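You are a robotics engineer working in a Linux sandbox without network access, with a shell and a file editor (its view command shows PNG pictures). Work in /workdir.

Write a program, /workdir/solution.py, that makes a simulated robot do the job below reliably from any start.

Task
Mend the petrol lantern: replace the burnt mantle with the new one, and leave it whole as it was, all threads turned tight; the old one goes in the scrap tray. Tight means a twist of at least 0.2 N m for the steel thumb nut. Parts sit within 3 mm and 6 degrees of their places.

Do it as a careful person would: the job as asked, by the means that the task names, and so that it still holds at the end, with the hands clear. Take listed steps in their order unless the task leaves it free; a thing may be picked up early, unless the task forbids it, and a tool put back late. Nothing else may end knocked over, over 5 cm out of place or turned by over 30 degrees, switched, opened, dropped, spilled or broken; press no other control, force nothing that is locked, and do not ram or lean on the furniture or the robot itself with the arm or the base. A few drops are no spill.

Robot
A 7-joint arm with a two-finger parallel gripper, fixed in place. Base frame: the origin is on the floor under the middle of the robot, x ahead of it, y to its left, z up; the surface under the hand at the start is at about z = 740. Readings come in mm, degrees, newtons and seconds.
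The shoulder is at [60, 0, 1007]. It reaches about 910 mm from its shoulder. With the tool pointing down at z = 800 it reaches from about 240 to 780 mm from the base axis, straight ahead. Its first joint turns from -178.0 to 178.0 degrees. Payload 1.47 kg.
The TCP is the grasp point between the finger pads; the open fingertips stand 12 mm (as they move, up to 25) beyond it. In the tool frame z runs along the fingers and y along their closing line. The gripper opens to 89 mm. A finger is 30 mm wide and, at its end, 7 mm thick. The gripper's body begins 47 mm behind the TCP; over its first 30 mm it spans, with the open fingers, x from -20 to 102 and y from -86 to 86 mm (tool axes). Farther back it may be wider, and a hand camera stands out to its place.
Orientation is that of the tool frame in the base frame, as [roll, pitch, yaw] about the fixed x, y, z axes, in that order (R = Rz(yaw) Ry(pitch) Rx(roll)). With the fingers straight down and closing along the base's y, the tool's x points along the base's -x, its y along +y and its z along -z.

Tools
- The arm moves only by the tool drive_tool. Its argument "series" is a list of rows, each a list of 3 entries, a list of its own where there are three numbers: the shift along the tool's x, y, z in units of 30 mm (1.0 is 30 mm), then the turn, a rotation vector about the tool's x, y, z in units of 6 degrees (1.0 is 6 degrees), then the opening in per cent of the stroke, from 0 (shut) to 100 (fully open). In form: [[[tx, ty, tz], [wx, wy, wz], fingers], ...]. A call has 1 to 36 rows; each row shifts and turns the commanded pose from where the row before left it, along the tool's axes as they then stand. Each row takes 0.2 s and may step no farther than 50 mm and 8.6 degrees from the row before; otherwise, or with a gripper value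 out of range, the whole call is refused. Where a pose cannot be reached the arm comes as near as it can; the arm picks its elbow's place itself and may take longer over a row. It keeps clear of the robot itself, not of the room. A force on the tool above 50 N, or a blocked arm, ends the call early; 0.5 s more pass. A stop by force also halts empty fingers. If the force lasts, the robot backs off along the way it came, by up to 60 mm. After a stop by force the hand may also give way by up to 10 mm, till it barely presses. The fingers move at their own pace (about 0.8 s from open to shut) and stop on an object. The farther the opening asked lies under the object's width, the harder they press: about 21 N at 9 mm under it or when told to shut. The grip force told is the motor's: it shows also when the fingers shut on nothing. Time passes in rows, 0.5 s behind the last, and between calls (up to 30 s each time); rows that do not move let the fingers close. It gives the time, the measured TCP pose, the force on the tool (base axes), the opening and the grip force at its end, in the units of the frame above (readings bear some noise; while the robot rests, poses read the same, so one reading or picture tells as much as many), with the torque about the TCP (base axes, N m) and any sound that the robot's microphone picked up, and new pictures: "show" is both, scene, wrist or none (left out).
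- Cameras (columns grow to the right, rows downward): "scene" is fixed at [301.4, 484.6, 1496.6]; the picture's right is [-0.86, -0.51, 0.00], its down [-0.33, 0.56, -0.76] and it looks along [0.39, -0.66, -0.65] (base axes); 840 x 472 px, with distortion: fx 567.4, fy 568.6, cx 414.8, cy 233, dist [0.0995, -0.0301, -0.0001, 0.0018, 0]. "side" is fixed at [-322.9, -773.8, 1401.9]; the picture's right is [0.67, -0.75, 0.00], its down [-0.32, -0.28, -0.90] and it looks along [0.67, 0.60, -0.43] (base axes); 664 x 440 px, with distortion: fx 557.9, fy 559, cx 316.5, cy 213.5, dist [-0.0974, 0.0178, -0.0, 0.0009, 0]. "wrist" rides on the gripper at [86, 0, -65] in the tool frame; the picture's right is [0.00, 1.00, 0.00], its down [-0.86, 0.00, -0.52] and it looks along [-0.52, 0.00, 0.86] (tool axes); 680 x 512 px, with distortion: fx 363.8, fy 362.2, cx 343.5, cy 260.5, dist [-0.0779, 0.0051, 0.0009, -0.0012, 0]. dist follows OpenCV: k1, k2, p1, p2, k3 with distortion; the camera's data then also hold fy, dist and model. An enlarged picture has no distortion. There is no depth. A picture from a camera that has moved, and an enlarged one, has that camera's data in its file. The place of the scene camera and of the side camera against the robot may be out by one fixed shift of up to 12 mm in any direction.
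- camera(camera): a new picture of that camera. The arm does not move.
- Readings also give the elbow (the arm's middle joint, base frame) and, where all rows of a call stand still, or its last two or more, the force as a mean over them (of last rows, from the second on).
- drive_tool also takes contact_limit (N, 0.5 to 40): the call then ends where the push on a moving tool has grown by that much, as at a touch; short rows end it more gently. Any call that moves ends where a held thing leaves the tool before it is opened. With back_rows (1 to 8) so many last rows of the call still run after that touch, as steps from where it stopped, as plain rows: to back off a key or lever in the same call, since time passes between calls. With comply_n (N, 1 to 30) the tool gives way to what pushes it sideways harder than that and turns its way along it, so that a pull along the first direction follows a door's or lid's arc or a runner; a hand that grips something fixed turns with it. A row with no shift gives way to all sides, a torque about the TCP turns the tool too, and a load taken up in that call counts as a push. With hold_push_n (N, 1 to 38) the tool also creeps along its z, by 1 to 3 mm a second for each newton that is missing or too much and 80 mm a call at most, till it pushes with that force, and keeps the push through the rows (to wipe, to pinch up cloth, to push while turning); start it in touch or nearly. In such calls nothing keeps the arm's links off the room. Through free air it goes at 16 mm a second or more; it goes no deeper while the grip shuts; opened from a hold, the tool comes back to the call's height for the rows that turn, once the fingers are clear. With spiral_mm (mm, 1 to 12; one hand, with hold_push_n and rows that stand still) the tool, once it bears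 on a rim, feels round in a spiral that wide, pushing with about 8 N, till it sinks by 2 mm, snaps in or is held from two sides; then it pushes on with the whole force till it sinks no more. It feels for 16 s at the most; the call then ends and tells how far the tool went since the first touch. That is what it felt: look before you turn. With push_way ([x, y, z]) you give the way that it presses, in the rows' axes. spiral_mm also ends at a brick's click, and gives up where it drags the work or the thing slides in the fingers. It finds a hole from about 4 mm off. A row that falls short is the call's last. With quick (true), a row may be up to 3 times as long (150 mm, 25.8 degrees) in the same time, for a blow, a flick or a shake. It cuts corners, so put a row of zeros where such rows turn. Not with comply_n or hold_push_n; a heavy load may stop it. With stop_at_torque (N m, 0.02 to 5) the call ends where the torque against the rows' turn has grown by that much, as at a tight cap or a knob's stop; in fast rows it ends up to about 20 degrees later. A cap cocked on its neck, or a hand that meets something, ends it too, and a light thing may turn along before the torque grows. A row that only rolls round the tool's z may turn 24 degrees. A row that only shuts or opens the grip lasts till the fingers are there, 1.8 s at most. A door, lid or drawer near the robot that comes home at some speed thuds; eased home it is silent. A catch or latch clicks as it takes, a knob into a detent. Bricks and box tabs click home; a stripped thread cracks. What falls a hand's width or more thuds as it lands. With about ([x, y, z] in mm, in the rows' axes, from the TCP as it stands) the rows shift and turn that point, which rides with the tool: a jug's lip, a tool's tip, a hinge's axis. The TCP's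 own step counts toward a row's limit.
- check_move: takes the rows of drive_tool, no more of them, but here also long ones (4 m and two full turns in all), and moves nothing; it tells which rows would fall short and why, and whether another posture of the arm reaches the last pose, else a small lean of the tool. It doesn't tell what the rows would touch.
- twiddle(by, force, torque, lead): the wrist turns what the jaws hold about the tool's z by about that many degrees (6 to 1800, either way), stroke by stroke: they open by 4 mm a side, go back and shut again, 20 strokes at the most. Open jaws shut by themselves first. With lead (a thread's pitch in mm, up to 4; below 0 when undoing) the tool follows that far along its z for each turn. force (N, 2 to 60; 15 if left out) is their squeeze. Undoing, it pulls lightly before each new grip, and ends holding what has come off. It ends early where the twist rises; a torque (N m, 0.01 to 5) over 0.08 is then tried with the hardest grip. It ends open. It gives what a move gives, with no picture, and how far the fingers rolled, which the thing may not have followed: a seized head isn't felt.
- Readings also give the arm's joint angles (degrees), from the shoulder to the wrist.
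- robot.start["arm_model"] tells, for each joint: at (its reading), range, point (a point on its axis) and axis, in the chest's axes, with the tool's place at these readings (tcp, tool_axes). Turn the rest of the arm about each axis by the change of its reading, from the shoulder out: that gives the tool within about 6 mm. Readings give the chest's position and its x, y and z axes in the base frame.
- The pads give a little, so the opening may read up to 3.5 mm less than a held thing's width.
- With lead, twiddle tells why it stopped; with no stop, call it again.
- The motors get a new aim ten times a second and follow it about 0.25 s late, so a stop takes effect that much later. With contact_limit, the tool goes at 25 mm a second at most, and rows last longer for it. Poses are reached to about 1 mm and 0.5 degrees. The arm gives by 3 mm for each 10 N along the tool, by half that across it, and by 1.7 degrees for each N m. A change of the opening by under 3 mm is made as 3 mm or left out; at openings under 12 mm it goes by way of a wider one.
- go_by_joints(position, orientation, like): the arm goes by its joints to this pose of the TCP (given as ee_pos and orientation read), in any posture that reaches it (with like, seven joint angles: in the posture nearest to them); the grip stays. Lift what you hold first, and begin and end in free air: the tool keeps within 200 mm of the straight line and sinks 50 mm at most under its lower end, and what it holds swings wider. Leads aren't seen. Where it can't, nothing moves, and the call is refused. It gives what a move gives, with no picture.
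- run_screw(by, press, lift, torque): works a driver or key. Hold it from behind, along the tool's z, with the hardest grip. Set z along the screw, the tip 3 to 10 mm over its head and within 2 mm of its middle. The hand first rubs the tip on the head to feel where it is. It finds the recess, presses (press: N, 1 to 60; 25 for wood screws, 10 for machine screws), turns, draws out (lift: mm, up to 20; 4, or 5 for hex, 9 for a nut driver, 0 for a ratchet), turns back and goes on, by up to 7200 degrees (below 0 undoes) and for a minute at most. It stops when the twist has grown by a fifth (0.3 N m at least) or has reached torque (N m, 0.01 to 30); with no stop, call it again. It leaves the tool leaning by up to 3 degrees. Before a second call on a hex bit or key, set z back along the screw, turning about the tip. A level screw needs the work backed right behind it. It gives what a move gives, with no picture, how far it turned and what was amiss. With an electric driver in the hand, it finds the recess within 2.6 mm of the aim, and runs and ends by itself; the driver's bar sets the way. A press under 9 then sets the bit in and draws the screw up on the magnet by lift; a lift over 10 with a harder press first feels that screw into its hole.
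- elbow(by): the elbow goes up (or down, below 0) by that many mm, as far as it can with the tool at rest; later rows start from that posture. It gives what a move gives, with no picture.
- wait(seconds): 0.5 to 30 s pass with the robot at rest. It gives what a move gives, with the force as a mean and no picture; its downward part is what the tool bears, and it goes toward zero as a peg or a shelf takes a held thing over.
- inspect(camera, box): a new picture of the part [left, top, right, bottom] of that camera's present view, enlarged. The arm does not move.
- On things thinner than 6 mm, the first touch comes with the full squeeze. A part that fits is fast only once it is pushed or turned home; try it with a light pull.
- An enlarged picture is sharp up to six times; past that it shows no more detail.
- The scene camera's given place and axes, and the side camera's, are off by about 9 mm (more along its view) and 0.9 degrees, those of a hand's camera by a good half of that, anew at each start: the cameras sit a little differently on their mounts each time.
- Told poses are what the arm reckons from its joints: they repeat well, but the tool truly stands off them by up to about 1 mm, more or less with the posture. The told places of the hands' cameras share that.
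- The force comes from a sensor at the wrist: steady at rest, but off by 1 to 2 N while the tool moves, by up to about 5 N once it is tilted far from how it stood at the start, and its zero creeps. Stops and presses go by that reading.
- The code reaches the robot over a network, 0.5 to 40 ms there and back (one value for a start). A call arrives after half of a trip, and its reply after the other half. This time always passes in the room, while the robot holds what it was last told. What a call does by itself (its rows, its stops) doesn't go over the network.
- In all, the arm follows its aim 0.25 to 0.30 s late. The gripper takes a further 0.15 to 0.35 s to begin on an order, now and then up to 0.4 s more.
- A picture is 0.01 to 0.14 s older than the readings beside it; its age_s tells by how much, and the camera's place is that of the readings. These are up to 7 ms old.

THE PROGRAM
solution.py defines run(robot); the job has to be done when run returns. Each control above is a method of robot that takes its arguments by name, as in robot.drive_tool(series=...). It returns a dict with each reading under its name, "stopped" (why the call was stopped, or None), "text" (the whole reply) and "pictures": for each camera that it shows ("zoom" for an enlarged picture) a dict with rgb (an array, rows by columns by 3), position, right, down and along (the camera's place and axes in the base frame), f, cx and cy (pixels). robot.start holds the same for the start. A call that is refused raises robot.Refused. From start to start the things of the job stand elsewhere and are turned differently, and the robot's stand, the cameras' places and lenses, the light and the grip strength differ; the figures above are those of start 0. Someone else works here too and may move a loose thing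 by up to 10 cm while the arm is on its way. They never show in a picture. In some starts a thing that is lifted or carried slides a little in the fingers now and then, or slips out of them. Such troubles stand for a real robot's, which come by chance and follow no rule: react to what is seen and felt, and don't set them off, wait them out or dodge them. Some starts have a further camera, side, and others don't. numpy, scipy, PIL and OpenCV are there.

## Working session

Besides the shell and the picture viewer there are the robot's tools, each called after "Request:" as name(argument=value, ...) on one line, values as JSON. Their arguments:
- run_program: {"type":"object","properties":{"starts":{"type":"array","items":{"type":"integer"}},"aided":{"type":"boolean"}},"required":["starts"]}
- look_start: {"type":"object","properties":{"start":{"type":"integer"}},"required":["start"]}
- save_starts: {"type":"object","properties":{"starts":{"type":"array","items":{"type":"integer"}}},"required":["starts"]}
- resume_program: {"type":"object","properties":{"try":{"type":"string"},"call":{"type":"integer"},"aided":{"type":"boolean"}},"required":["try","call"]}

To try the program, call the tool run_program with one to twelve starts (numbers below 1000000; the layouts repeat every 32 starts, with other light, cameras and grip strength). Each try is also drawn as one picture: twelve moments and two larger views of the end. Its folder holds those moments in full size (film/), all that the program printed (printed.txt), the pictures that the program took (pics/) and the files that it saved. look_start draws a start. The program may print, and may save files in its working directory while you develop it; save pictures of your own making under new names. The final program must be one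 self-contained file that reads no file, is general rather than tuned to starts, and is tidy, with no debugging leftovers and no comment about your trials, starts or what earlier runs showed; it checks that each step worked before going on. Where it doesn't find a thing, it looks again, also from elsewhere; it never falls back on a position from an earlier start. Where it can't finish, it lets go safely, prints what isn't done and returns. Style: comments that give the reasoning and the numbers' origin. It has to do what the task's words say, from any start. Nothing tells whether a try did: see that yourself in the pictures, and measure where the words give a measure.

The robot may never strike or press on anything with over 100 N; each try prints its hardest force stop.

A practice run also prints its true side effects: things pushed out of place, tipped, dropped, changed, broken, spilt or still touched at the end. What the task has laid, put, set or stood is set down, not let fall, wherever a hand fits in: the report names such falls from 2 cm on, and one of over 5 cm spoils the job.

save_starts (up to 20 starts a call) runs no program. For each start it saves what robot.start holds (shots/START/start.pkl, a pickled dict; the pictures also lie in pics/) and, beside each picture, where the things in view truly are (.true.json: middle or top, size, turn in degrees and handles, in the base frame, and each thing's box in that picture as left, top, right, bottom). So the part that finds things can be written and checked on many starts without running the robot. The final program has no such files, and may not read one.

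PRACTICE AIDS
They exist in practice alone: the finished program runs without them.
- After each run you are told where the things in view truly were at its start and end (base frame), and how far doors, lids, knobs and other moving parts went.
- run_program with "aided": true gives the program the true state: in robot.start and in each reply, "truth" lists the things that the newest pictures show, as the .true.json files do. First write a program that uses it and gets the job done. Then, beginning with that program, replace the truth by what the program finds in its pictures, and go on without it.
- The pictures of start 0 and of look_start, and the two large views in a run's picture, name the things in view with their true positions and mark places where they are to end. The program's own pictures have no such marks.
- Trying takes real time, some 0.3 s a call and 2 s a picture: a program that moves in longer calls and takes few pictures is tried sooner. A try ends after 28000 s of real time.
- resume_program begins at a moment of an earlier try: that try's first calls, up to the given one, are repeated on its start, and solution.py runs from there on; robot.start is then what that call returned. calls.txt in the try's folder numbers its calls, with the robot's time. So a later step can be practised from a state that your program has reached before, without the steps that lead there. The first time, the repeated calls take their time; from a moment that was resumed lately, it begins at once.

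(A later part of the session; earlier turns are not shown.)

```bash
cd /workdir; cat src/c_vision.py src/d_hand.py src/e_table.py
```

```text
# ---------------------------------------------------------------- finding edges of known shapes

class Picture:
    """One picture with its camera; camera is the pose of the axes right, down and along."""

    def __init__(self, data, camera=None, wood=0.0):
        self.rgb = data["rgb"]
        self.camera = camera or Pose(data["position"], np.c_[data["right"], data["down"], data["along"]])
        self.focal = np.array([data["f"], data.get("fy", data["f"])])
        self.centre = np.array([data["cx"], data["cy"]])
        self.dist = data.get("dist", np.zeros(5))
        self.size = np.array(self.rgb.shape[1::-1])
        # In logarithms an edge is as strong in the shade as in the light; 12 damps the grain.
        self.log = np.log(self.rgb.astype(np.float32) + 12)
        self.covered = np.zeros(self.rgb.shape[:2], np.uint8)
        self.wood = wood

    def tints(self):
        """Redness, warmth and lightness of each pixel, less those of the table's wood."""
        r, g, b = np.moveaxis(cv2.GaussianBlur(self.log, (0, 0), 1.0), 2, 0)
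        # With the weight 0.6, wood and grey both have a redness of zero.
        return np.dstack([r - g - 0.6 * (g - b), r - b, (r + g + b) / 3]) - self.wood

    def project(self, points):
        d = (points - self.camera.pos) @ self.camera.rot
        depth = np.maximum(d[..., 2], 1e-3)
        x, y = d[..., 0] / depth, d[..., 1] / depth
        k1, k2, p1, p2 = self.dist[:4]
        r2 = np.minimum(x * x + y * y, 2)  # the lens formula folds back far outside the picture
        gain = 1 + k1 * r2 + k2 * r2 * r2
        bent = np.stack([x * gain + 2 * p1 * x * y + p2 * (r2 + 2 * x * x) * (r2 < 2),
                         y * gain + 2 * p2 * x * y + p1 * (r2 + 2 * y * y) * (r2 < 2)], -1)
        return np.clip(self.centre + self.focal * bent, -9999, 9999)

    def scale(self, point):
        """Pixels per mm at that point."""
        return self.focal[0] / max((point - self.camera.pos) @ self.camera.rot[:, 2], 30)

    def cover(self, points):
        """Mark what lies behind the convex body with these corners as not seen."""
        hull = cv2.convexHull(self.project(points).astype(np.int32))
        cv2.fillConvexPoly(self.covered, hull, 1)

    def lookup(self, image, uv):
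        """The image's values at those pixels, and whether each of them is in sight."""
        i = np.clip(np.rint(uv).astype(int), 0, self.size - 1)
        seen = ((uv > 1) & (uv < self.size - 2)).all(-1) & (self.covered[i[..., 1], i[..., 0]] == 0)
        return image[i[..., 1], i[..., 0]], seen

    def gradient(self, blur):
        smooth = cv2.GaussianBlur(self.log, (0, 0), blur)
        return (cv2.Sobel(smooth, cv2.CV_32F, 1, 0) * (blur / 8),
                cv2.Sobel(smooth, cv2.CV_32F, 0, 1) * (blur / 8))

    def edges(self, shape, pose, spacing):
        """The shape's edge points in its own frame, and their normals in the picture."""
        points, tangents = shape.edges(pose.inverse().apply(self.camera.pos), spacing)
        along = unit(self.project(pose.apply(points + 0.1 * tangents)) - self.project(pose.apply(points)))
        return points, along[:, ::-1] * [1, -1]


# A step of 10 % in brightness or colour gives a gradient of about this much (see gradient).
FAINT = 0.03


def sweep(picture, shape, poses, shifts, step):
    """Try each pose at each shift; return the score and the pose of the best match.

    An edge point scores up to 1 where the picture's edge runs its way and down to -1 where it
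    runs across, so that clutter averages out.
    """
    gx, gy = picture.gradient(max(1.0, 0.6 * step * picture.scale(poses[0].pos)))
    xx, yy, xy = (gx * gx).sum(2), (gy * gy).sum(2), (gx * gy).sum(2)
    field = ((xx - yy) + 2j * xy) / (xx + yy + FAINT ** 2)
    best = (-1.0, poses[0])
    for pose in poses:
        # The outline changes with the direction of view, so it is renewed every 40 mm.
        tiles = np.round(shifts / 40)
        for tile in np.unique(tiles, axis=0):
            group = shifts[(tiles == tile).all(1)]
            points, normals = picture.edges(shape, pose.shifted(group.mean(0)), max(step, 1.5))
            value, seen = picture.lookup(field, picture.project(pose.apply(points) + group[:, None]))
            match = (value * (normals[:, 0] - 1j * normals[:, 1]) ** 2).real * seen
            score = match.sum(1) / np.maximum(seen.sum(1), 0.7 * len(points) + 1)
            if score.max() > best[0]:
                best = (score.max(), pose.shifted(group[score.argmax()]))
    return best


def grid(reach, step, a=np.array([1.0, 0, 0]), b=np.array([0, 1.0, 0])):
    """Shifts that cover a disc in the plane of a and b."""
    ticks = step * np.arange(-int(reach / step), int(reach / step) + 1)
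    u, v = [m.ravel() for m in np.meshgrid(ticks, ticks)]
    keep = np.hypot(u, v) <= reach + step / 2
    return u[keep, None] * a + v[keep, None] * b


def refine(picture, shape, pose, freedom, frame=np.eye(3), reaches=(1.5, 1.0, 0.6, 0.4, 0.4)):
    """Pull the shape's edges onto the picture's. Returns the share that fits and the pose.

    freedom tells how far the part may be expected to differ from pose, along and about the axes
    of frame; reaches, how far an edge is looked for in each round.
    """
    freedom = np.array(freedom, float)
    scale = picture.scale(pose.pos)
    gx, gy = picture.gradient(1.2)

    def moved(q):
        q = q * freedom
        return Pose(pose.pos + frame @ q[:3], turn(frame @ q[3:]) @ pose.rot)

    q, share = np.zeros(6), 0.0
    for reach in reaches:
        points, normals = picture.edges(shape, moved(q), 1.0)
        uv = picture.project(moved(q).apply(points))
        seen = picture.lookup(gx, uv)[1]
        if seen.sum() < 20:
            return 0.0, pose
        points, normals, uv = points[seen], normals[seen], uv[seen]
        span = max(reach * scale, 2.0)
        offsets = np.linspace(-span, span, 17)
        line = (uv[:, None] + normals[:, None] * offsets[:, None]).astype(np.float32)
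        a, b = (cv2.remap(g, line, None, cv2.INTER_LINEAR) for g in (gx, gy))
        nx, ny = normals[:, None, None, 0], normals[:, None, None, 1]
        across, along = length(a * nx + b * ny), length(a * ny - b * nx)
        peak = (across[:, 1:-1] >= across[:, :-2]) & (across[:, 1:-1] > across[:, 2:])
        peak &= (across > np.maximum(2 * along, FAINT / 2))[:, 1:-1]
        merit = peak * np.sqrt(across[:, 1:-1]) * np.exp(-(offsets[1:-1] / span) ** 2)
        i, k = np.arange(len(uv)), merit.argmax(1) + 1
        left, top, right = across[i, k - 1], across[i, k], across[i, k + 1]
        miss = offsets[k] + (right - left) / np.maximum(2 * top - left - right, 1e-9) * span / 16
        weight = peak.any(1) * top / (top + FAINT)
        slope = np.stack([((picture.project(moved(q + 0.01 * e).apply(points)) - uv) * normals).sum(1)
                          for e in np.eye(6)], 1) / 0.01
        # Neighbouring points err together, so each counts as if it were only good to 0.6 mm.
        noise, change = max(0.6 * scale, 1.5), np.zeros(6)
        for _ in range(6):
            w = weight / (1 + ((miss - slope @ change) / (0.4 * span)) ** 2) ** 2 / noise ** 2
            change = np.linalg.solve(slope.T * w @ slope + np.eye(6), slope.T * w @ miss - q)
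        q = q + change
        share = np.mean(peak.any(1) & (np.abs(miss - slope @ change) < max(0.3 * scale, 1.2)))
    return share, moved(q)


def match(picture, shape, poses, shifts, step, freedom, frame=np.eye(3)):
    """A sweep, finer ones round its result, and the final fit."""
    score, pose = sweep(picture, shape, poses, shifts, step)
    free = [axis for axis, f in zip(frame.T, freedom[:3]) if f >= 1][:2]
    while step > 0.8:
        step /= 2
        near = [sum(c * axis for c, axis in zip(cs, free))
                for cs in itertools.product(step * np.arange(-3, 4), repeat=len(free))]
        turns = [turn(sign * step * 1.5 * axis) for axis, f in zip(frame.T, freedom[3:]) if f >= 1
                 for sign in (-2, -1, 1, 2)]
        score, pose = sweep(picture, shape, [pose] + [Pose(pose.pos, t @ pose.rot) for t in turns],
                            np.array(near), step)
    return refine(picture, shape, pose, freedom, frame)


# ---------------------------------------------------------------- finding things by colour

# Against the wood, the red paint has a redness of 0.6 to 0.8, the mantle a warmth of -0.4 and a
# lightness of 0.3 to 0.5, the tray -0.5 for both. The limits lie about half way.
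def is_red(t):
    return t[..., 0] > 0.3


def is_grey(t):
    return (t[..., 1] < -0.2) & (t[..., 0] < 0.2)


def is_white(t):
    return is_grey(t) & (t[..., 2] > -0.15)


def is_dark(t):
    return is_grey(t) & (t[..., 2] < -0.25)


def is_wood(t):
    return (np.abs(t[..., 0]) < 0.1) & (np.abs(t[..., 1]) < 0.2) & (t[..., 2] > -0.35)


def ring(r, z, n=16):
    return r * way(np.arange(n) * 360 / n) + z * UP


# What is expected at which points round a thing's foot.
LANTERN_COLOURS = [(np.vstack([ring(12, 234, 4), ring(30, 199, 8)]), is_red), (ring(64, 35), is_red),
                   (ring(115, 0), lambda t: ~is_red(t))]
TRAY_COLOURS = [(np.vstack([ring(20, 15, 6), ring(46, 22)]), is_dark), (ring(100, 15, 24), is_wood)]
MANTLE_COLOURS = [(ring(5, 20, 5), is_white), (ring(42, 10), is_wood), (ring(38, 20), lambda t: ~is_white(t))]


def disc(around, reach):
    return at_height(around, TABLE) + grid(reach, 6)


def find_colours(pictures, pattern, places, least):
    """Those of the places, best first, at which the pattern scores at least that much."""
    score = np.ones(len(places))
    tints = [picture.tints() for picture in pictures]
    for points, test in pattern:
        hits = count = 0
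        for picture, tint in zip(pictures, tints):
            value, seen = picture.lookup(tint, picture.project(places[:, None] + points))
            hits, count = hits + (test(value) & seen).sum(1), count + seen.sum(1)
        places, score = places[hits > 0], (score * hits / np.maximum(count, 0.6 * len(points)))[hits > 0]
    found = []
    while len(found) < 4 and len(score) and score.max() >= least:
        near = apart(places, places[score.argmax()]) < 70
        found.append(places[near & (score >= 0.9 * score.max())].mean(0))
        score[near] = 0
    return found


# ---------------------------------------------------------------- the arm and its hand

class Dropped(Exception):
    """The part that was held has left the jaws."""


TRANSIT = 1040.0  # at this height the fingers clear the leaflet and a held globe clears the studs
REACH = 640.0     # from shoulder to wrist; the arm model gives 649 with the elbow straight


def wrist_of(pos, rot):
    """The wrist lies 247 behind the TCP and 76 to the shoulder's side of the tool's axis."""
    z = rot[..., 2]
    back = pos - 247 * z
    towards = SHOULDER - back
    return back + 76 * unit(towards - (towards * z).sum(-1)[..., None] * z)


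def overhead(pos, rot):
    """The place at transit height over pos, drawn in as far as the reach demands."""
    high = pos + np.maximum(TRANSIT - pos[..., 2:], 0) * UP
    wrist = wrist_of(high, rot)
    allowed = np.sqrt(np.maximum((REACH - 5) ** 2 - (wrist[..., 2] - SHOULDER[2]) ** 2, 0))
    return high - np.maximum(radius(wrist) - allowed, 0)[..., None] * way(azimuth(wrist))


def box(xs, ys, zs):
    return np.array(list(itertools.product(xs, ys, zs)), float)


class Hand:
    """Turns wanted poses into rows for drive_tool and takes the wrist camera's pictures."""

    def __init__(self, robot):
        self.robot = robot
        self.opening = STROKE
        self.load = None  # the part that is being carried
        self.wood = 0.0   # the table's tints in this camera
        self.read(robot.start)
        self.aim = self.pose  # the commanded pose, from which the next rows step
        self.lens = Picture(robot.start["pictures"]["wrist"])
        self.told_mount = self.mount = self.pose.inverse() @ self.lens.camera

    def read(self, reply):
        rot = Rotation.from_euler("xyz", reply["orientation"], degrees=True).as_matrix()
        self.pose = Pose(reply["ee_pos"], rot)
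        self.last_joint = reply["joint angles"][6]
        self.width = reply["gripper_width"]
        self.twist = np.array(reply["moment"]) @ rot[:, 2]
        if self.opening > 0:
            self.idle_twist = self.twist  # the sensor's zero creeps
        return reply["stopped"]

    def row(self, shift=(0, 0, 0), spin=(0, 0, 0)):
        return [[float(x) / 30 for x in shift], [float(x) / 6 for x in spin], 100 * self.opening / STROKE]

    def drive(self, rows, **limits):
        """Run the rows. True if one of the limits ended them; any other stop is trouble."""
        for first in range(0, len(rows), 36):
            series = rows[first:first + 36]
            stopped = self.read(self.robot.drive_tool(series=series, **limits))
            for shift, spin, _ in series:
                self.aim = self.aim @ Pose(30 * np.array(shift), turn(6 * np.array(spin)))
            if stopped:
                self.aim = self.pose
            if self.load and self.width < self.load.width - 8:
                part, self.load = self.load, None
                part.pose = Pose(at_height(self.pose.pos, TABLE))
                raise Dropped(part)
            if stopped and not limits:
                raise Trouble(f"the arm was stopped: {stopped}")
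            if stopped:
                return True
        return False

    def rows_to(self, goal, step):
        """A straight move that turns the way round which the last joint (+-175) allows."""
        here = self.aim
        swing = wrap(tool_yaw(goal.rot) - tool_yaw(here.rot))
        last_joint = self.last_joint + wrap(azimuth(goal.pos) - azimuth(here.pos)) - swing
        if abs(last_joint) > 168 and abs(swing) > 5:
            swing += 360 * np.sign(last_joint)
        lean = turn_of(here.rot.T @ turn(-swing * UP) @ goal.rot)
        shift = goal.pos - here.pos
        n = int(np.ceil(max(length(shift) / step, (abs(swing) + length(lean)) / 8, 1)))
        rots = [turn(swing * i / n * UP) @ here.rot @ turn(lean * i / n) for i in range(n + 1)]
        return [self.row(shift @ a / n, turn_of(a.T @ b)) for a, b in zip(rots, rots[1:])]

    def move(self, goal, step=40.0, then=(), **limits):
        stopped = self.drive(self.rows_to(goal, step) + [*then, self.row()], **limits)
        # Each move ends some 0.3 mm off by chance. Only a part of such a miss is taken for an
        # error in the reckoned aim; a large one means that the aim was lost.
        miss, askew = self.pose.pos - self.aim.pos, turn_of(self.aim.rot.T @ self.pose.rot)
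        gain = 0.3 if length(miss) < 2 and length(askew) < 1.5 else 1
        self.aim = Pose(self.aim.pos + gain * miss, self.aim.rot @ turn(gain * askew))
        return stopped

    def settle(self, goal, within=0.4):
        """The arm leaves out steps of under 1 mm, so a miss is mended by way of a hop of 2."""
        for _ in range(3):
            miss = (goal.pos - self.pose.pos) * [1, 1, 0.5]
            if length(miss) < within and length(turn_of(self.pose.rot.T @ goal.rot)) < 0.7:
                return
            self.move(goal.shifted(2 * UP), then=[self.row(-2 * UP @ goal.rot)])
        if length(goal.pos - self.pose.pos) > 4:
            raise Trouble("the arm does not reach a pose")

    def shift(self, by, step, **limits):
        n = max(1, int(np.ceil(length(by) / step)))
        return self.drive([self.row(by @ self.aim.rot / n)] * n + [self.row()], **limits)

    def roll(self, angle, step=24.0, **limits):
        """Turn about the tool's axis; above zero is clockwise as seen from above."""
        n = max(1, int(np.ceil(abs(angle) / step)))
        return self.drive([self.row(spin=(0, 0, angle / n))] * n, **limits)

    def grip(self, opening):
        self.opening = opening
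        self.drive([self.row()])

    def rise(self):
        if self.pose.pos[2] < TRANSIT - 5:
            self.move(Pose(overhead(self.pose.pos, self.pose.rot), self.pose.rot))

    def travel(self, goal):
        """Up, across and down again."""
        self.rise()
        self.move(Pose(overhead(goal.pos, goal.rot), goal.rot))
        if goal.pos[2] < TRANSIT:
            self.move(goal)

    def unfold(self, goal):
        """Go by the joints into the plain posture: elbow up, forearm and wrist not twisted."""
        angles = Rotation.from_matrix(goal.rot).as_euler("xyz", degrees=True)
        self.read(self.robot.go_by_joints(position=goal.pos.tolist(), orientation=angles.tolist(),
                                          like=[float(azimuth(goal.pos)), 0, 0, 90, 0, 60, 0]))
        self.aim = self.pose

    def look(self, point=None, half=None):
        """The whole view, or an enlarged one that spans half to either side of the point."""
        camera = self.lens.camera = self.pose @ self.mount
        if point is None:
            data = self.robot.camera(camera="wrist")["pictures"]["wrist"]
        else:
            size = np.minimum(half * self.lens.scale(point) * np.array([1, 0.85]), self.lens.size / 2)
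            middle = np.clip(self.lens.project(point), size, self.lens.size - size)
            corners = [int(x) for x in np.r_[middle - size, middle + size]]
            data = self.robot.inspect(camera="wrist", box=corners)["pictures"]["zoom"]
        picture = Picture(data, camera, self.wood)
        for side in (-1, 1):  # each finger's tip, and the thicker part and the links behind it
            for thick, end in ((8, 26), (14, 9), (40, -14)):
                ys = side * (self.width / 2 + np.array([0, thick]))
                picture.cover(self.pose.apply(box((-16, 16), ys, (-45, end))))
        return picture


# ---------------------------------------------------------------- room on the table

def gap(beside, above):
    """Signed distance from an upright prism, given that from its side and from its top."""
    return np.hypot(np.maximum(beside, 0), np.maximum(above, 0)) + np.minimum(np.maximum(beside, above), 0)


def hand_balls(opening):
    """The hand as balls (x, y, z, radius) in the tool frame; the fingertips come first."""
    y = opening / 2
    tips = [(x, s * (y + 4), 19, 6) for x in (-10, 10) for s in (-1, 1)]
    pairs = [(0, y + 7, -3, 14), (0, y + 22, -35, 22), (0, 28, -85, 40), (84, 20, -68, 24)]
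    middle = [(45, 0, -72, 25), (0, 0, -140, 45), (0, 0, -195, 45), (0, 0, -247, 55)]
    return np.array(tips + [(x, s * y, z, r) for x, y, z, r in pairs for s in (-1, 1)] + middle, float)


def back_off(rot):
    """The 50 mm from a grasp to the place where the hand waits and looks."""
    return 50 * unit(UP - rot[..., 2])


class Table:
    """A map of where the bare table top has been seen; all else counts as an obstacle."""

    CELL, HALF = 5, 700
    LOW, TALL = 32, 265  # the heights of the mantle's block and of the leaflet

    def __init__(self, middle):
        ticks = np.arange(-self.HALF, self.HALF + 1, self.CELL)
        self.middle = at_height(middle, TABLE)
        self.cells = self.middle + box(ticks, ticks, [0]).reshape(len(ticks), len(ticks), 3)
        self.bare = np.zeros(self.cells.shape[:2], bool)

    def add(self, picture):
        tint, seen = picture.lookup(picture.tints(), picture.project(self.cells))
        self.clear(seen & is_wood(tint))

    def clear_round(self, point, r):
        """Take a thing off the map that is known by its own shape and place."""
        self.clear(apart(self.cells, point) < r)

    def clear(self, cells):
        def distance(mask):
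            return self.CELL * cv2.distanceTransform((~mask).astype(np.uint8), cv2.DIST_L2, 5)

        self.bare |= cells
        blocked = distance(distance(self.bare) > 7) < 8  # without specks of grain
        # What is over 140 wide is not the tray or the block, but the leaflet or the table's end.
        # The leaflet stands behind the work; the table's near edge lies within 480 of the robot.
        wide = blocked & (distance(distance(~blocked) > 70) < 100)
        self.to_any, self.to_wide = distance(blocked), distance(wide)
        self.to_tall = distance(wide & (radius(self.cells) > 480))

    def at(self, field, points):
        i = np.rint((points - self.middle + self.HALF)[..., :2] / self.CELL).astype(int)
        i = np.clip(i, 0, len(field) - 1)
        return field[i[..., 0], i[..., 1]]

    def places(self, around, near, far, margin):
        """Places between near and far from around, at least margin from leaflet and table's end."""
        places = disc(around, far)
        return places[(apart(places, around) > near) & (self.at(self.to_wide, places) > margin)]

    def gaps(self, points, posts):
        """Distances to the nearest obstacle; posts are further ones, as (place, radius, height)."""
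        z = points[..., 2] - TABLE
        gaps = [gap(self.at(self.to_any, points), z - self.LOW),
                gap(self.at(self.to_tall, points), z - self.TALL)]
        return np.min(gaps + [gap(apart(points, p) - r, z - top) for p, r, top in posts], 0)

    def costs(self, poses, opening, posts):
        """How ill each tool pose and the way down to it suit; 0 is 25 mm of room all round."""
        pos, rot = np.array([p.pos for p in poses]), np.array([p.rot for p in poses])
        balls = hand_balls(opening)
        radii = np.r_[balls[:, 3], 60, 55, 55]
        wait = pos + back_off(rot)
        top = overhead(wait, rot)
        room, far = np.inf, False
        for here in [pos] + [wait + (top - wait) * s for s in (0, 0.25, 0.5, 0.75)]:
            wrist = wrist_of(here, rot)
            forearm = [wrist + unit(SHOULDER - wrist) * s for s in (0, 70, 140)]
            centres = np.concatenate([here[:, None] + np.einsum("nij,bj->nbi", rot, balls[:, :3]),
                                      np.stack(forearm, 1)], 1)
            gaps = self.gaps(centres, posts)
            gaps[:, 4:] = np.minimum(gaps[:, 4:], centres[:, 4:, 2] - TABLE + 15)
            room = np.minimum(room, gaps - radii)
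            far = far | (length(wrist - SHOULDER) > REACH) | (radius(wrist) < 200)
        # Keep the last joint off its stops; a tilted hand uses up some of its range.
        twist = np.abs(wrap(heading(rot[:, :, 1]) + 90 - azimuth(pos)))
        far = far | (twist > np.where(rot[:, 2, 2] < -0.85, 145, 110))
        return (np.maximum(25 - room, 0) ** 2).sum(1) / 100 + np.where(far, np.inf, 0)
```

```bash
cd /workdir; sed -n 1,380p src/f_job.py
```

```text
# ---------------------------------------------------------------- the job

class Part:
    """A loose part of the lantern and how it is handled."""

    def __init__(self, name, shape, size, width, opening, grip_z, colour, seat, entry, hover, side=0):
        self.name, self.shape, self.colour, self.side = name, shape, colour, side
        self.radius, self.height = size
        self.width, self.opening = width, opening  # between the jaws, shut and open
        self.grip_z = grip_z                       # the TCP's height over the part's foot
        self.seat = Pose([side * POST_X, 0, seat])  # its place on the lantern
        self.entry, self.hover = entry, hover      # over the seat: first touch, and last look
        self.fitted = True
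        self.pose = None  # where it was last seen
        self.held = None  # its pose in the tool frame

    @property
    def upright(self):
        return self.pose.lean < 30

    @property
    def middle(self):
        return self.pose.apply(self.height / 2 * UP)


# The fingertips stand 25 beyond the TCP. The grips put them 10 over a nut's foot, where they
# clear the hood as they circle; 12 under the rim of the hood's cap; and about 25 under the tops
# of globe and mantle. A nut is let go where its thread begins, six turns of 1 mm over its seat.
NUT_TURNS = 6
SWEEP = 145  # a stroke turns the last joint from this angle to its opposite; its stops are at 175
TIGHT = 0.2  # N m, as the task asks


def new_nut(side):
    return Part("nut", NUT, (13, 18), 24.5, 40, 35.5, is_grey, NUT_Z + NUT_TURNS, 8, 26, side)


def new_mantle(name, colour):
    return Part(name, MANTLE, (13, 46), 26, 46, 44, colour, BURNER_Z, 22, 44)


FIT = 0.4  # the share of its edges at which a shape counts as found


class Job:
    def __init__(self, robot):
        self.robot, self.hand = robot, Hand(robot)
        self.nuts = [new_nut(-1), new_nut(1)]
        self.hood = Part("hood", HOOD, (66, 48), 42, 60, 52, is_red, HOOD_Z, 17, 47)
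        self.globe = Part("globe", GLOBE, (29, 82), 58, 78, 76, None, PLATE_Z, 7, 75)
        self.burnt, self.mantle = new_mantle("burnt mantle", is_dark), new_mantle("new mantle", is_white)
        self.mantle.fitted = False
        self.parts = self.nuts + [self.hood, self.globe, self.burnt, self.mantle]
        self.lantern = self.table = self.tray = None
        self.views, self.sightings = [], []

    # ------------------------------------------------------------ looking about

    def look_down_on(self, point, half, z=TRANSIT + 5):
        """A picture from over the point; a tilt of 31 makes the camera look straight down."""
        point = polar(max(radius(point), 300), azimuth(point), point[2])
        rot = tool(azimuth(point), np.clip((radius(point) - 350) / 5, 0, 31))
        self.hand.travel(Pose(overhead(at_height(point, z), rot), rot))
        return self.hand.look(point, half) if half else self.hand.look()

    def overview(self, around):
        """Five views from 440 over the table, each with the tool's pose."""
        views = []
        for offset in (36, 18, 0, -18, -36):
            bearing = azimuth(around) + offset
            goal = Pose(polar(np.clip(radius(around), 480, 620), bearing, 1180), tool(bearing, 31))
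            if views:
                self.hand.move(goal)
            else:
                self.hand.rise()
                self.hand.unfold(goal)
            views.append((self.hand.look(), self.hand.pose))
        self.hand.wood = np.median([p.tints()[::4, ::4] + p.wood for p, _ in views[1:4]], (0, 1, 2))
        for picture, _ in views:
            picture.wood = self.hand.wood
        return views

    def survey(self):
        """Find the lantern, correct the camera by it, and map the table round it."""
        ahead = polar(550, azimuth(self.hand.pose.pos), TABLE)
        first = [Picture(data) for data in self.robot.start["pictures"].values()]
        guesses = find_colours(first, LANTERN_COLOURS, disc(ahead, 750), 0.1)[:2]
        for guess in guesses + [polar(550, azimuth(ahead) + a, TABLE) for a in (0, 50, -50)]:
            views = self.overview(guess)
            found = find_colours([p for p, _ in views], LANTERN_COLOURS, disc(guess, 500), 0.15)
            if found and apart(found[0], guess) > 120:
                views = self.overview(found[0])
            if found and self.find_lantern(found[0]):
                break
        else:
            raise Trouble("the lantern is not to be seen")
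        self.calibrate()
        self.table = Table(self.lantern.pos)
        for picture, pose in views:
            picture.camera = pose @ self.hand.mount
            self.table.add(picture)
        self.table.clear_round(self.lantern.pos, 100)
        self.views = [p for p, _ in views]

    def lantern_now(self):
        return lantern_shape(self.hood.fitted, [n.side for n in self.nuts if n.fitted],
                             self.burnt.fitted or self.mantle.fitted)

    def find_lantern(self, near):
        """Look for the lantern from above, whichever way it is turned."""
        picture = self.look_down_on(at_height(near, TABLE + NUT_Z), 130, z=1130)
        before = self.lantern.yaw if self.lantern else azimuth(near) + 90
        poses = [Pose(near, turn((before + a) * UP)) for a in range(-90, 90, 5)]
        share, pose = match(picture, self.lantern_now(), poses, grid(32, 2.5), 2.5, (5, 5, 8, 0, 0, 3))
        if share >= 0.6 * FIT:
            self.lantern = Pose(at_height(pose.pos, TABLE), pose.rot)
        return share >= 0.6 * FIT

    def calibrate(self):
        """The camera sits up to 10 mm off its told place. Seen from four sides the nuts show where."""
        hand, shape, views = self.hand, self.lantern_now(), []
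        bearing = azimuth(self.lantern.pos)
        skew = wrap(self.lantern.yaw + 90 - bearing, 180)
        for twist, z in ((-150, 1045), (-30, 1080), (30, 1040), (150, 1070)):
            rot = tool(bearing + np.clip(skew + twist, -150, 150))
            hand.travel(Pose(overhead(at_height(self.lantern.pos, z) - 20 * rot[:, 0], rot), rot))
            views.append((hand.look(self.lantern.apply(NUT_Z * UP), 110), hand.pose))
        for reach, heights in ((25, (-8, 0, 8)), (4, (0,))):
            self.sightings = []
            for picture, pose in views:
                picture.camera = pose @ hand.mount
                poses = [self.lantern.shifted(z * UP) for z in heights]
                seen = match(picture, shape, poses, grid(reach, 2), 2, (5, 5, 8, 0, 0, 2))[1]
                for nut in self.nuts:
                    self.sight_nut(nut.side, picture, pose, seen.apply([nut.side * POST_X, 0, NUT_Z]))
            places = self.adjust_mount()
            line = places[1] - places[-1]
            self.lantern = Pose(at_height(places[-1] + line / 2, TABLE), turn(heading(line) * UP))

    def sight_nut(self, key, picture, pose, near):
        share, nut = match(picture, NUT, [Pose(near)], grid(3, 0.7), 0.7, (5, 5, 5, 0, 0, 0))
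        if share >= FIT:
            self.sightings.append((key, pose, picture.camera.inverse().apply(nut.apply(18 * UP))))

    def adjust_mount(self):
        """The camera's place on the hand at which all rays to the same nut meet on its top."""
        hand, top = self.hand, TABLE + NUT_Z + 18
        keys = sorted({key for key, _, _ in self.sightings})
        if min(sum(key == side for key, _, _ in self.sightings) for side in (-1, 1)) < 2:
            raise Trouble("the nuts are not to be seen")

        def unpack(x):
            mount = Pose(hand.told_mount.pos + x[:3], turn(x[3:6]) @ hand.told_mount.rot)
            return mount, {key: at_height(p, top) for key, p in zip(keys, x[6:].reshape(-1, 2))}

        def misses(x):
            # Each miss is divided by what is to be expected: 0.15 for a ray, and the given
            # 5 mm and 0.5 degrees for the camera.
            mount, places = unpack(x)
            rays = []
            for key, pose, seen in self.sightings:
                p = (pose @ mount).inverse().apply(places[key])
                rays += list(p[:2] - seen[:2] * p[2] / seen[2])
            spacing = apart(places[1], places[-1]) - 2 * POST_X
            return np.r_[np.array(rays) / 0.15, spacing / 0.05, x[:3] / 5, x[3:6] / 0.5]

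        first = {key: (pose @ hand.mount).apply(seen)[:2] for key, pose, seen in self.sightings}
        x = np.r_[np.zeros(6), np.ravel([first[key] for key in keys])]
        for loss in ("linear", "soft_l1"):
            x = least_squares(misses, x, loss=loss, f_scale=2).x
        hand.mount, places = unpack(x)
        return places

    def sight_lantern(self, picture):
        """Correct the lantern's pose from a close view. False if it is not where it was."""
        share, pose = match(picture, self.lantern_now(), [self.lantern], grid(5, 1), 1, (1, 1, 0.3, 0, 0, 1))
        if share >= 0.75 * FIT:
            self.lantern = Pose(at_height(pose.pos, TABLE), pose.rot)
        return share >= 0.75 * FIT

    def seek_lantern(self):
        """The lantern has been moved, or the view was bad: look for it afresh."""
        last = self.lantern.pos
        pictures = [self.look_down_on(last, None, z=1150)]
        pattern = LANTERN_COLOURS if self.hood.fitted else LANTERN_COLOURS[1:]
        if not any(self.find_lantern(p) for p in find_colours(pictures, pattern, disc(last, 200), 0.1) + [last]):
            raise Trouble("the lantern is no longer to be seen")

    def find_on_table(self, picture, part, reach):
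        """Look for the part within reach of its last place, standing or on its side."""
        last = part.middle
        step = max(1.0, 2.5 / picture.scale(last))
        stances = [([turn((part.pose.yaw + a) * UP) for a in range(-90, 90, 6)] if part is self.hood
                    else [np.eye(3)], part.height / 2)]
        if part.shape is MANTLE:
            stances.append(([turn(a * UP) @ turn([0, 90, 0]) for a in range(0, 360, 12)], part.radius))
        best = (0, None)
        tints = picture.tints()
        for rots, z in stances:
            middle, shifts = at_height(last, TABLE + z), grid(reach, step)
            tint, keep = picture.lookup(tints, picture.project(middle + shifts))
            if part.colour:
                spot = 0.4 * part.height * UP + 7 * way(0) if part.shape is NUT else 0
                keep &= part.colour(picture.lookup(tints, picture.project(middle + shifts + spot))[0])
            for other in self.nuts:
                if part.shape is NUT and other is not part and other.pose and not other.fitted:
                    keep &= apart(middle + shifts, other.pose.pos) > 20
            if keep.any():
                poses = [Pose(middle - part.height / 2 * rot[:, 2], rot) for rot in rots]
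                freedom = (3, 3, 0.3, 0, 0, 5 if len(rots) > 1 else 0)
                found = match(picture, part.shape, poses, shifts[keep], step, freedom)
                best = max(best, found, key=lambda f: f[0])
        if best[0] >= FIT:
            part.pose = best[1]
        return best[0] >= FIT

    def seek(self, part, places=()):
        """Look down on these places, then round the part's last place and round the lantern."""
        places = list(places) or [at_height(part.middle, TABLE)]
        places += list(places[0] + ring(170, 0, 6)) + list(self.lantern.pos + ring(260, 0, 8))
        for place in places:
            if 250 < radius(place) < 950:
                picture = self.look_down_on(place, 170)
                self.table.add(picture)
                part.pose = Pose(place, turn(part.pose.yaw * UP) if part.pose else np.eye(3))
                if self.find_on_table(picture, part, 170):
                    self.table.clear_round(part.middle, 28)
                    return
        raise Trouble(f"the {part.name} is not to be found")

    def find_mantle(self):
        places = self.table.places(self.lantern.pos, 80, 480, 12)
        self.seek(self.mantle, find_colours(self.views, MANTLE_COLOURS, places, 0.2) or [self.lantern.pos])

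    def find_tray(self):
        for attempt in range(3):
            found = find_colours(self.views, TRAY_COLOURS, self.table.places(self.lantern.pos, 110, 480, 40), 0.3)
            if found:
                self.tray = found[0]
                return
            around = polar(radius(self.lantern.pos), azimuth(self.lantern.pos) + 25 * (-1) ** attempt, TABLE)
            self.views = [p for p, _ in self.overview(around)]
        raise Trouble("the scrap tray is not to be seen")

    # ------------------------------------------------------------ choosing poses

    def posts(self, but):
        """The lantern and the loose parts as upright cylinders: (place, radius, height)."""
        posts = [(self.lantern.pos, 78, 110), (self.lantern.pos, 42, 237 if self.hood.fitted else 190)]
        posts += [(self.lantern.apply(nut.seat.pos), 14, 210) for nut in self.nuts]
        return posts + [(p.middle, max(p.radius, p.height / 2), p.height) for p in self.parts
                        if p.pose and not p.fitted and p is not but]

    def choose(self, part, poses, dislike):
        """The cost and index of the tool pose with the most room and the least dislike."""
        costs = self.table.costs(poses, part.opening, self.posts(part)) + dislike
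        return costs.min(), costs.argmin()

    def grasps(self, part, pose):
        """The tool poses that could take the part off the table, and a dislike for each."""
        options = []
        if pose.lean < 30:
            yaws = pose.yaw + np.array([-90, 90]) if part is self.hood else np.arange(0, 360, 12)
            for yaw, tilt in itertools.product(yaws, (0, 8, 16, 24, 32, 40, 48)):
                # The middle of the pads, 10 beyond the TCP, stays at the same place on the part.
                rot = tool(yaw, tilt)
                options.append((Pose(pose.apply((part.grip_z - 10) * UP) - 10 * rot[:, 2], rot),
                                (tilt > 0) * 4 + tilt / 8 + abs(wrap(yaw - azimuth(pose.pos))) / 200))
        else:
            # A lying bulb, 13 over the table, is taken with the pads' lowest corner; that leaves
            # 2 mm or more under the fingers. The jaws turn it if they come a little askew.
            bulb, axis = pose.apply(27 * UP), heading(pose.rot[:, 2])
            for end, skew, tilt in itertools.product((0, 180), (-14, 0, 14), (0, 15, 30, 40, 48, 60)):
                rot = tool(axis + end + skew, tilt)
                pad = np.array([-10 * np.sin(np.radians(tilt)), 0, 18.5])
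                stands_up = end == 180 and tilt == 60 and skew == 0 and part is self.mantle
                options.append((Pose(bulb - rot @ pad, rot), 0 if stands_up else 6 + tilt / 15 + abs(skew) / 4))
        return [p for p, _ in options], np.array([d for _, d in options])

    def free_spots(self, part):
        """Places on the bare table, and a dislike for those near its edges or near other things."""
        bearing = azimuth(self.lantern.pos)
        spots = np.array([polar(r, bearing + a, TABLE) for r in range(340, 600, 30) for a in range(-68, 69, 4)])
        room = self.table.gaps(spots, self.posts(part)) - part.radius
        margin = self.table.at(self.table.to_wide, spots) - part.radius
        dislike = np.maximum(55 - room, 0) / 4 + np.maximum(110 - margin, 0) / 15
        best = np.argsort(dislike + apart(spots, self.hand.pose.pos) / 100)
        best = best[(room[best] > 15) & (margin[best] > 25)][:60]
        return spots[best], dislike[best]

    # ------------------------------------------------------------ taking and setting down

    def close_on(self, part):
        """Shut the jaws and check by their width that the part is between them."""
        self.hand.grip(0)
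        if abs(self.hand.width - part.width) > 4:
            self.hand.grip(part.opening)
            return False
        part.held = self.hand.pose.inverse() @ part.pose
        return True

    def take_from_table(self, part):
        hand = self.hand
        for attempt in range(8):
            poses, dislike = self.grasps(part, part.pose)
            cost, i = self.choose(part, poses, dislike)
            if not np.isfinite(cost):
                raise Trouble(f"the {part.name} lies out of reach")
            grasp, away = poses[i], back_off(poses[i].rot)
            hand.rise()
            hand.grip(part.opening)
            hand.travel(grasp.shifted(away))
            # One look on the way in and one with the jaws round it, in case it has been moved.
            for reach, within in ((20, 12), (6, 4)):
                before = part.pose
                seen = self.find_on_table(hand.look(part.middle, part.radius + reach + 22), part, reach)
                axis_turned = length(part.pose.rot[:, 2] - before.rot[:, 2]) > 0.2
                if not seen or axis_turned or apart(part.middle, before.apply(part.height / 2 * UP)) > within:
                    break
                spin = wrap(part.pose.yaw - before.yaw, 180) if part is self.hood else 0
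                moved = part.pose.apply(part.height / 2 * UP) - before.apply(part.height / 2 * UP)
                grasp = Pose(grasp.pos + moved * [1, 1, 0], turn(spin * UP) @ grasp.rot)
                if reach == 20:
                    hand.settle(grasp.shifted(away), 1)
                    if hand.move(grasp, 5, contact_limit=4):
                        break
            else:
                hand.settle(grasp, 0.6)
                if self.close_on(part):
                    self.measure_grasp(part)
                    hand.load = part
                    hand.shift(away, 10)
                    return
            hand.move(grasp.shifted(away), 15)
            self.seek(part)
        raise Trouble(f"the {part.name} could not be taken")

    def measure_grasp(self, part):
        """The part still rests on the table, so one picture tells how the jaws have shifted it."""
        picture = self.hand.look(part.middle, part.radius + 22)
        centred = part.pose.shifted(-self.hand.pose.rot[:, 1] * (part.held.apply(part.height / 2 * UP))[1])
        freedom = (1, 1, 0.2, 0, 0, 2 if part is self.hood else 0)
        share, pose = match(picture, part.shape, [centred], grid(1.5, 0.5), 0.5, freedom)
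        part.held = self.hand.pose.inverse() @ (pose if share >= 0.75 * FIT else centred)

    def lower(self, depth, limit):
        """Go down until something is touched; slowly, since a stop comes 0.25 s late."""
        return self.hand.shift(-depth * UP, 1.2, contact_limit=limit)

    def release(self, part):
        self.hand.load = None
        part.pose = self.hand.pose @ part.held
        self.hand.grip(part.opening)

    def set_down(self, part, goal):
        """From the waiting place go down to goal until the part stands, and let go of it."""
        hand = self.hand
        hand.settle(goal.shifted(back_off(goal.rot)), 2)
        touched = hand.move(goal.shifted(14 * UP), 5, contact_limit=4) or self.lower(20, 3)
        # A part that has slid up in the fingers stands lower than reckoned.
        if not touched and hand.pose.pos[2] > TABLE + 34:
            self.lower(hand.pose.pos[2] - TABLE - 30, 3)
        self.release(part)
        hand.move(hand.pose.shifted(back_off(goal.rot)), 15)

    def park(self, part):
        """Stand the held part on a free spot. A lying one that cannot be stood up from this
        grasp is laid down the way round that lets the next grasp do it."""
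        hand, held = self.hand, part.held
        axis = held.rot[:, 2]
        stand = -axis[2] > 0.6
        lean = Rotation.align_vectors([UP], [hand.pose.rot @ axis])[0].as_matrix() if stand else np.eye(3)
        rot = lean @ hand.pose.rot @ held.rot
        foot = np.zeros(3) if stand else part.radius * UP - part.height / 2 * rot[:, 2]
        spots, crowded = self.free_spots(part)
        if not len(spots):
            raise Trouble(f"there is no free spot for the {part.name}")
        rests = [Pose(spot + turn(a * UP) @ foot, turn(a * UP) @ rot) for spot in spots for a in range(0, 360, 20)]
```

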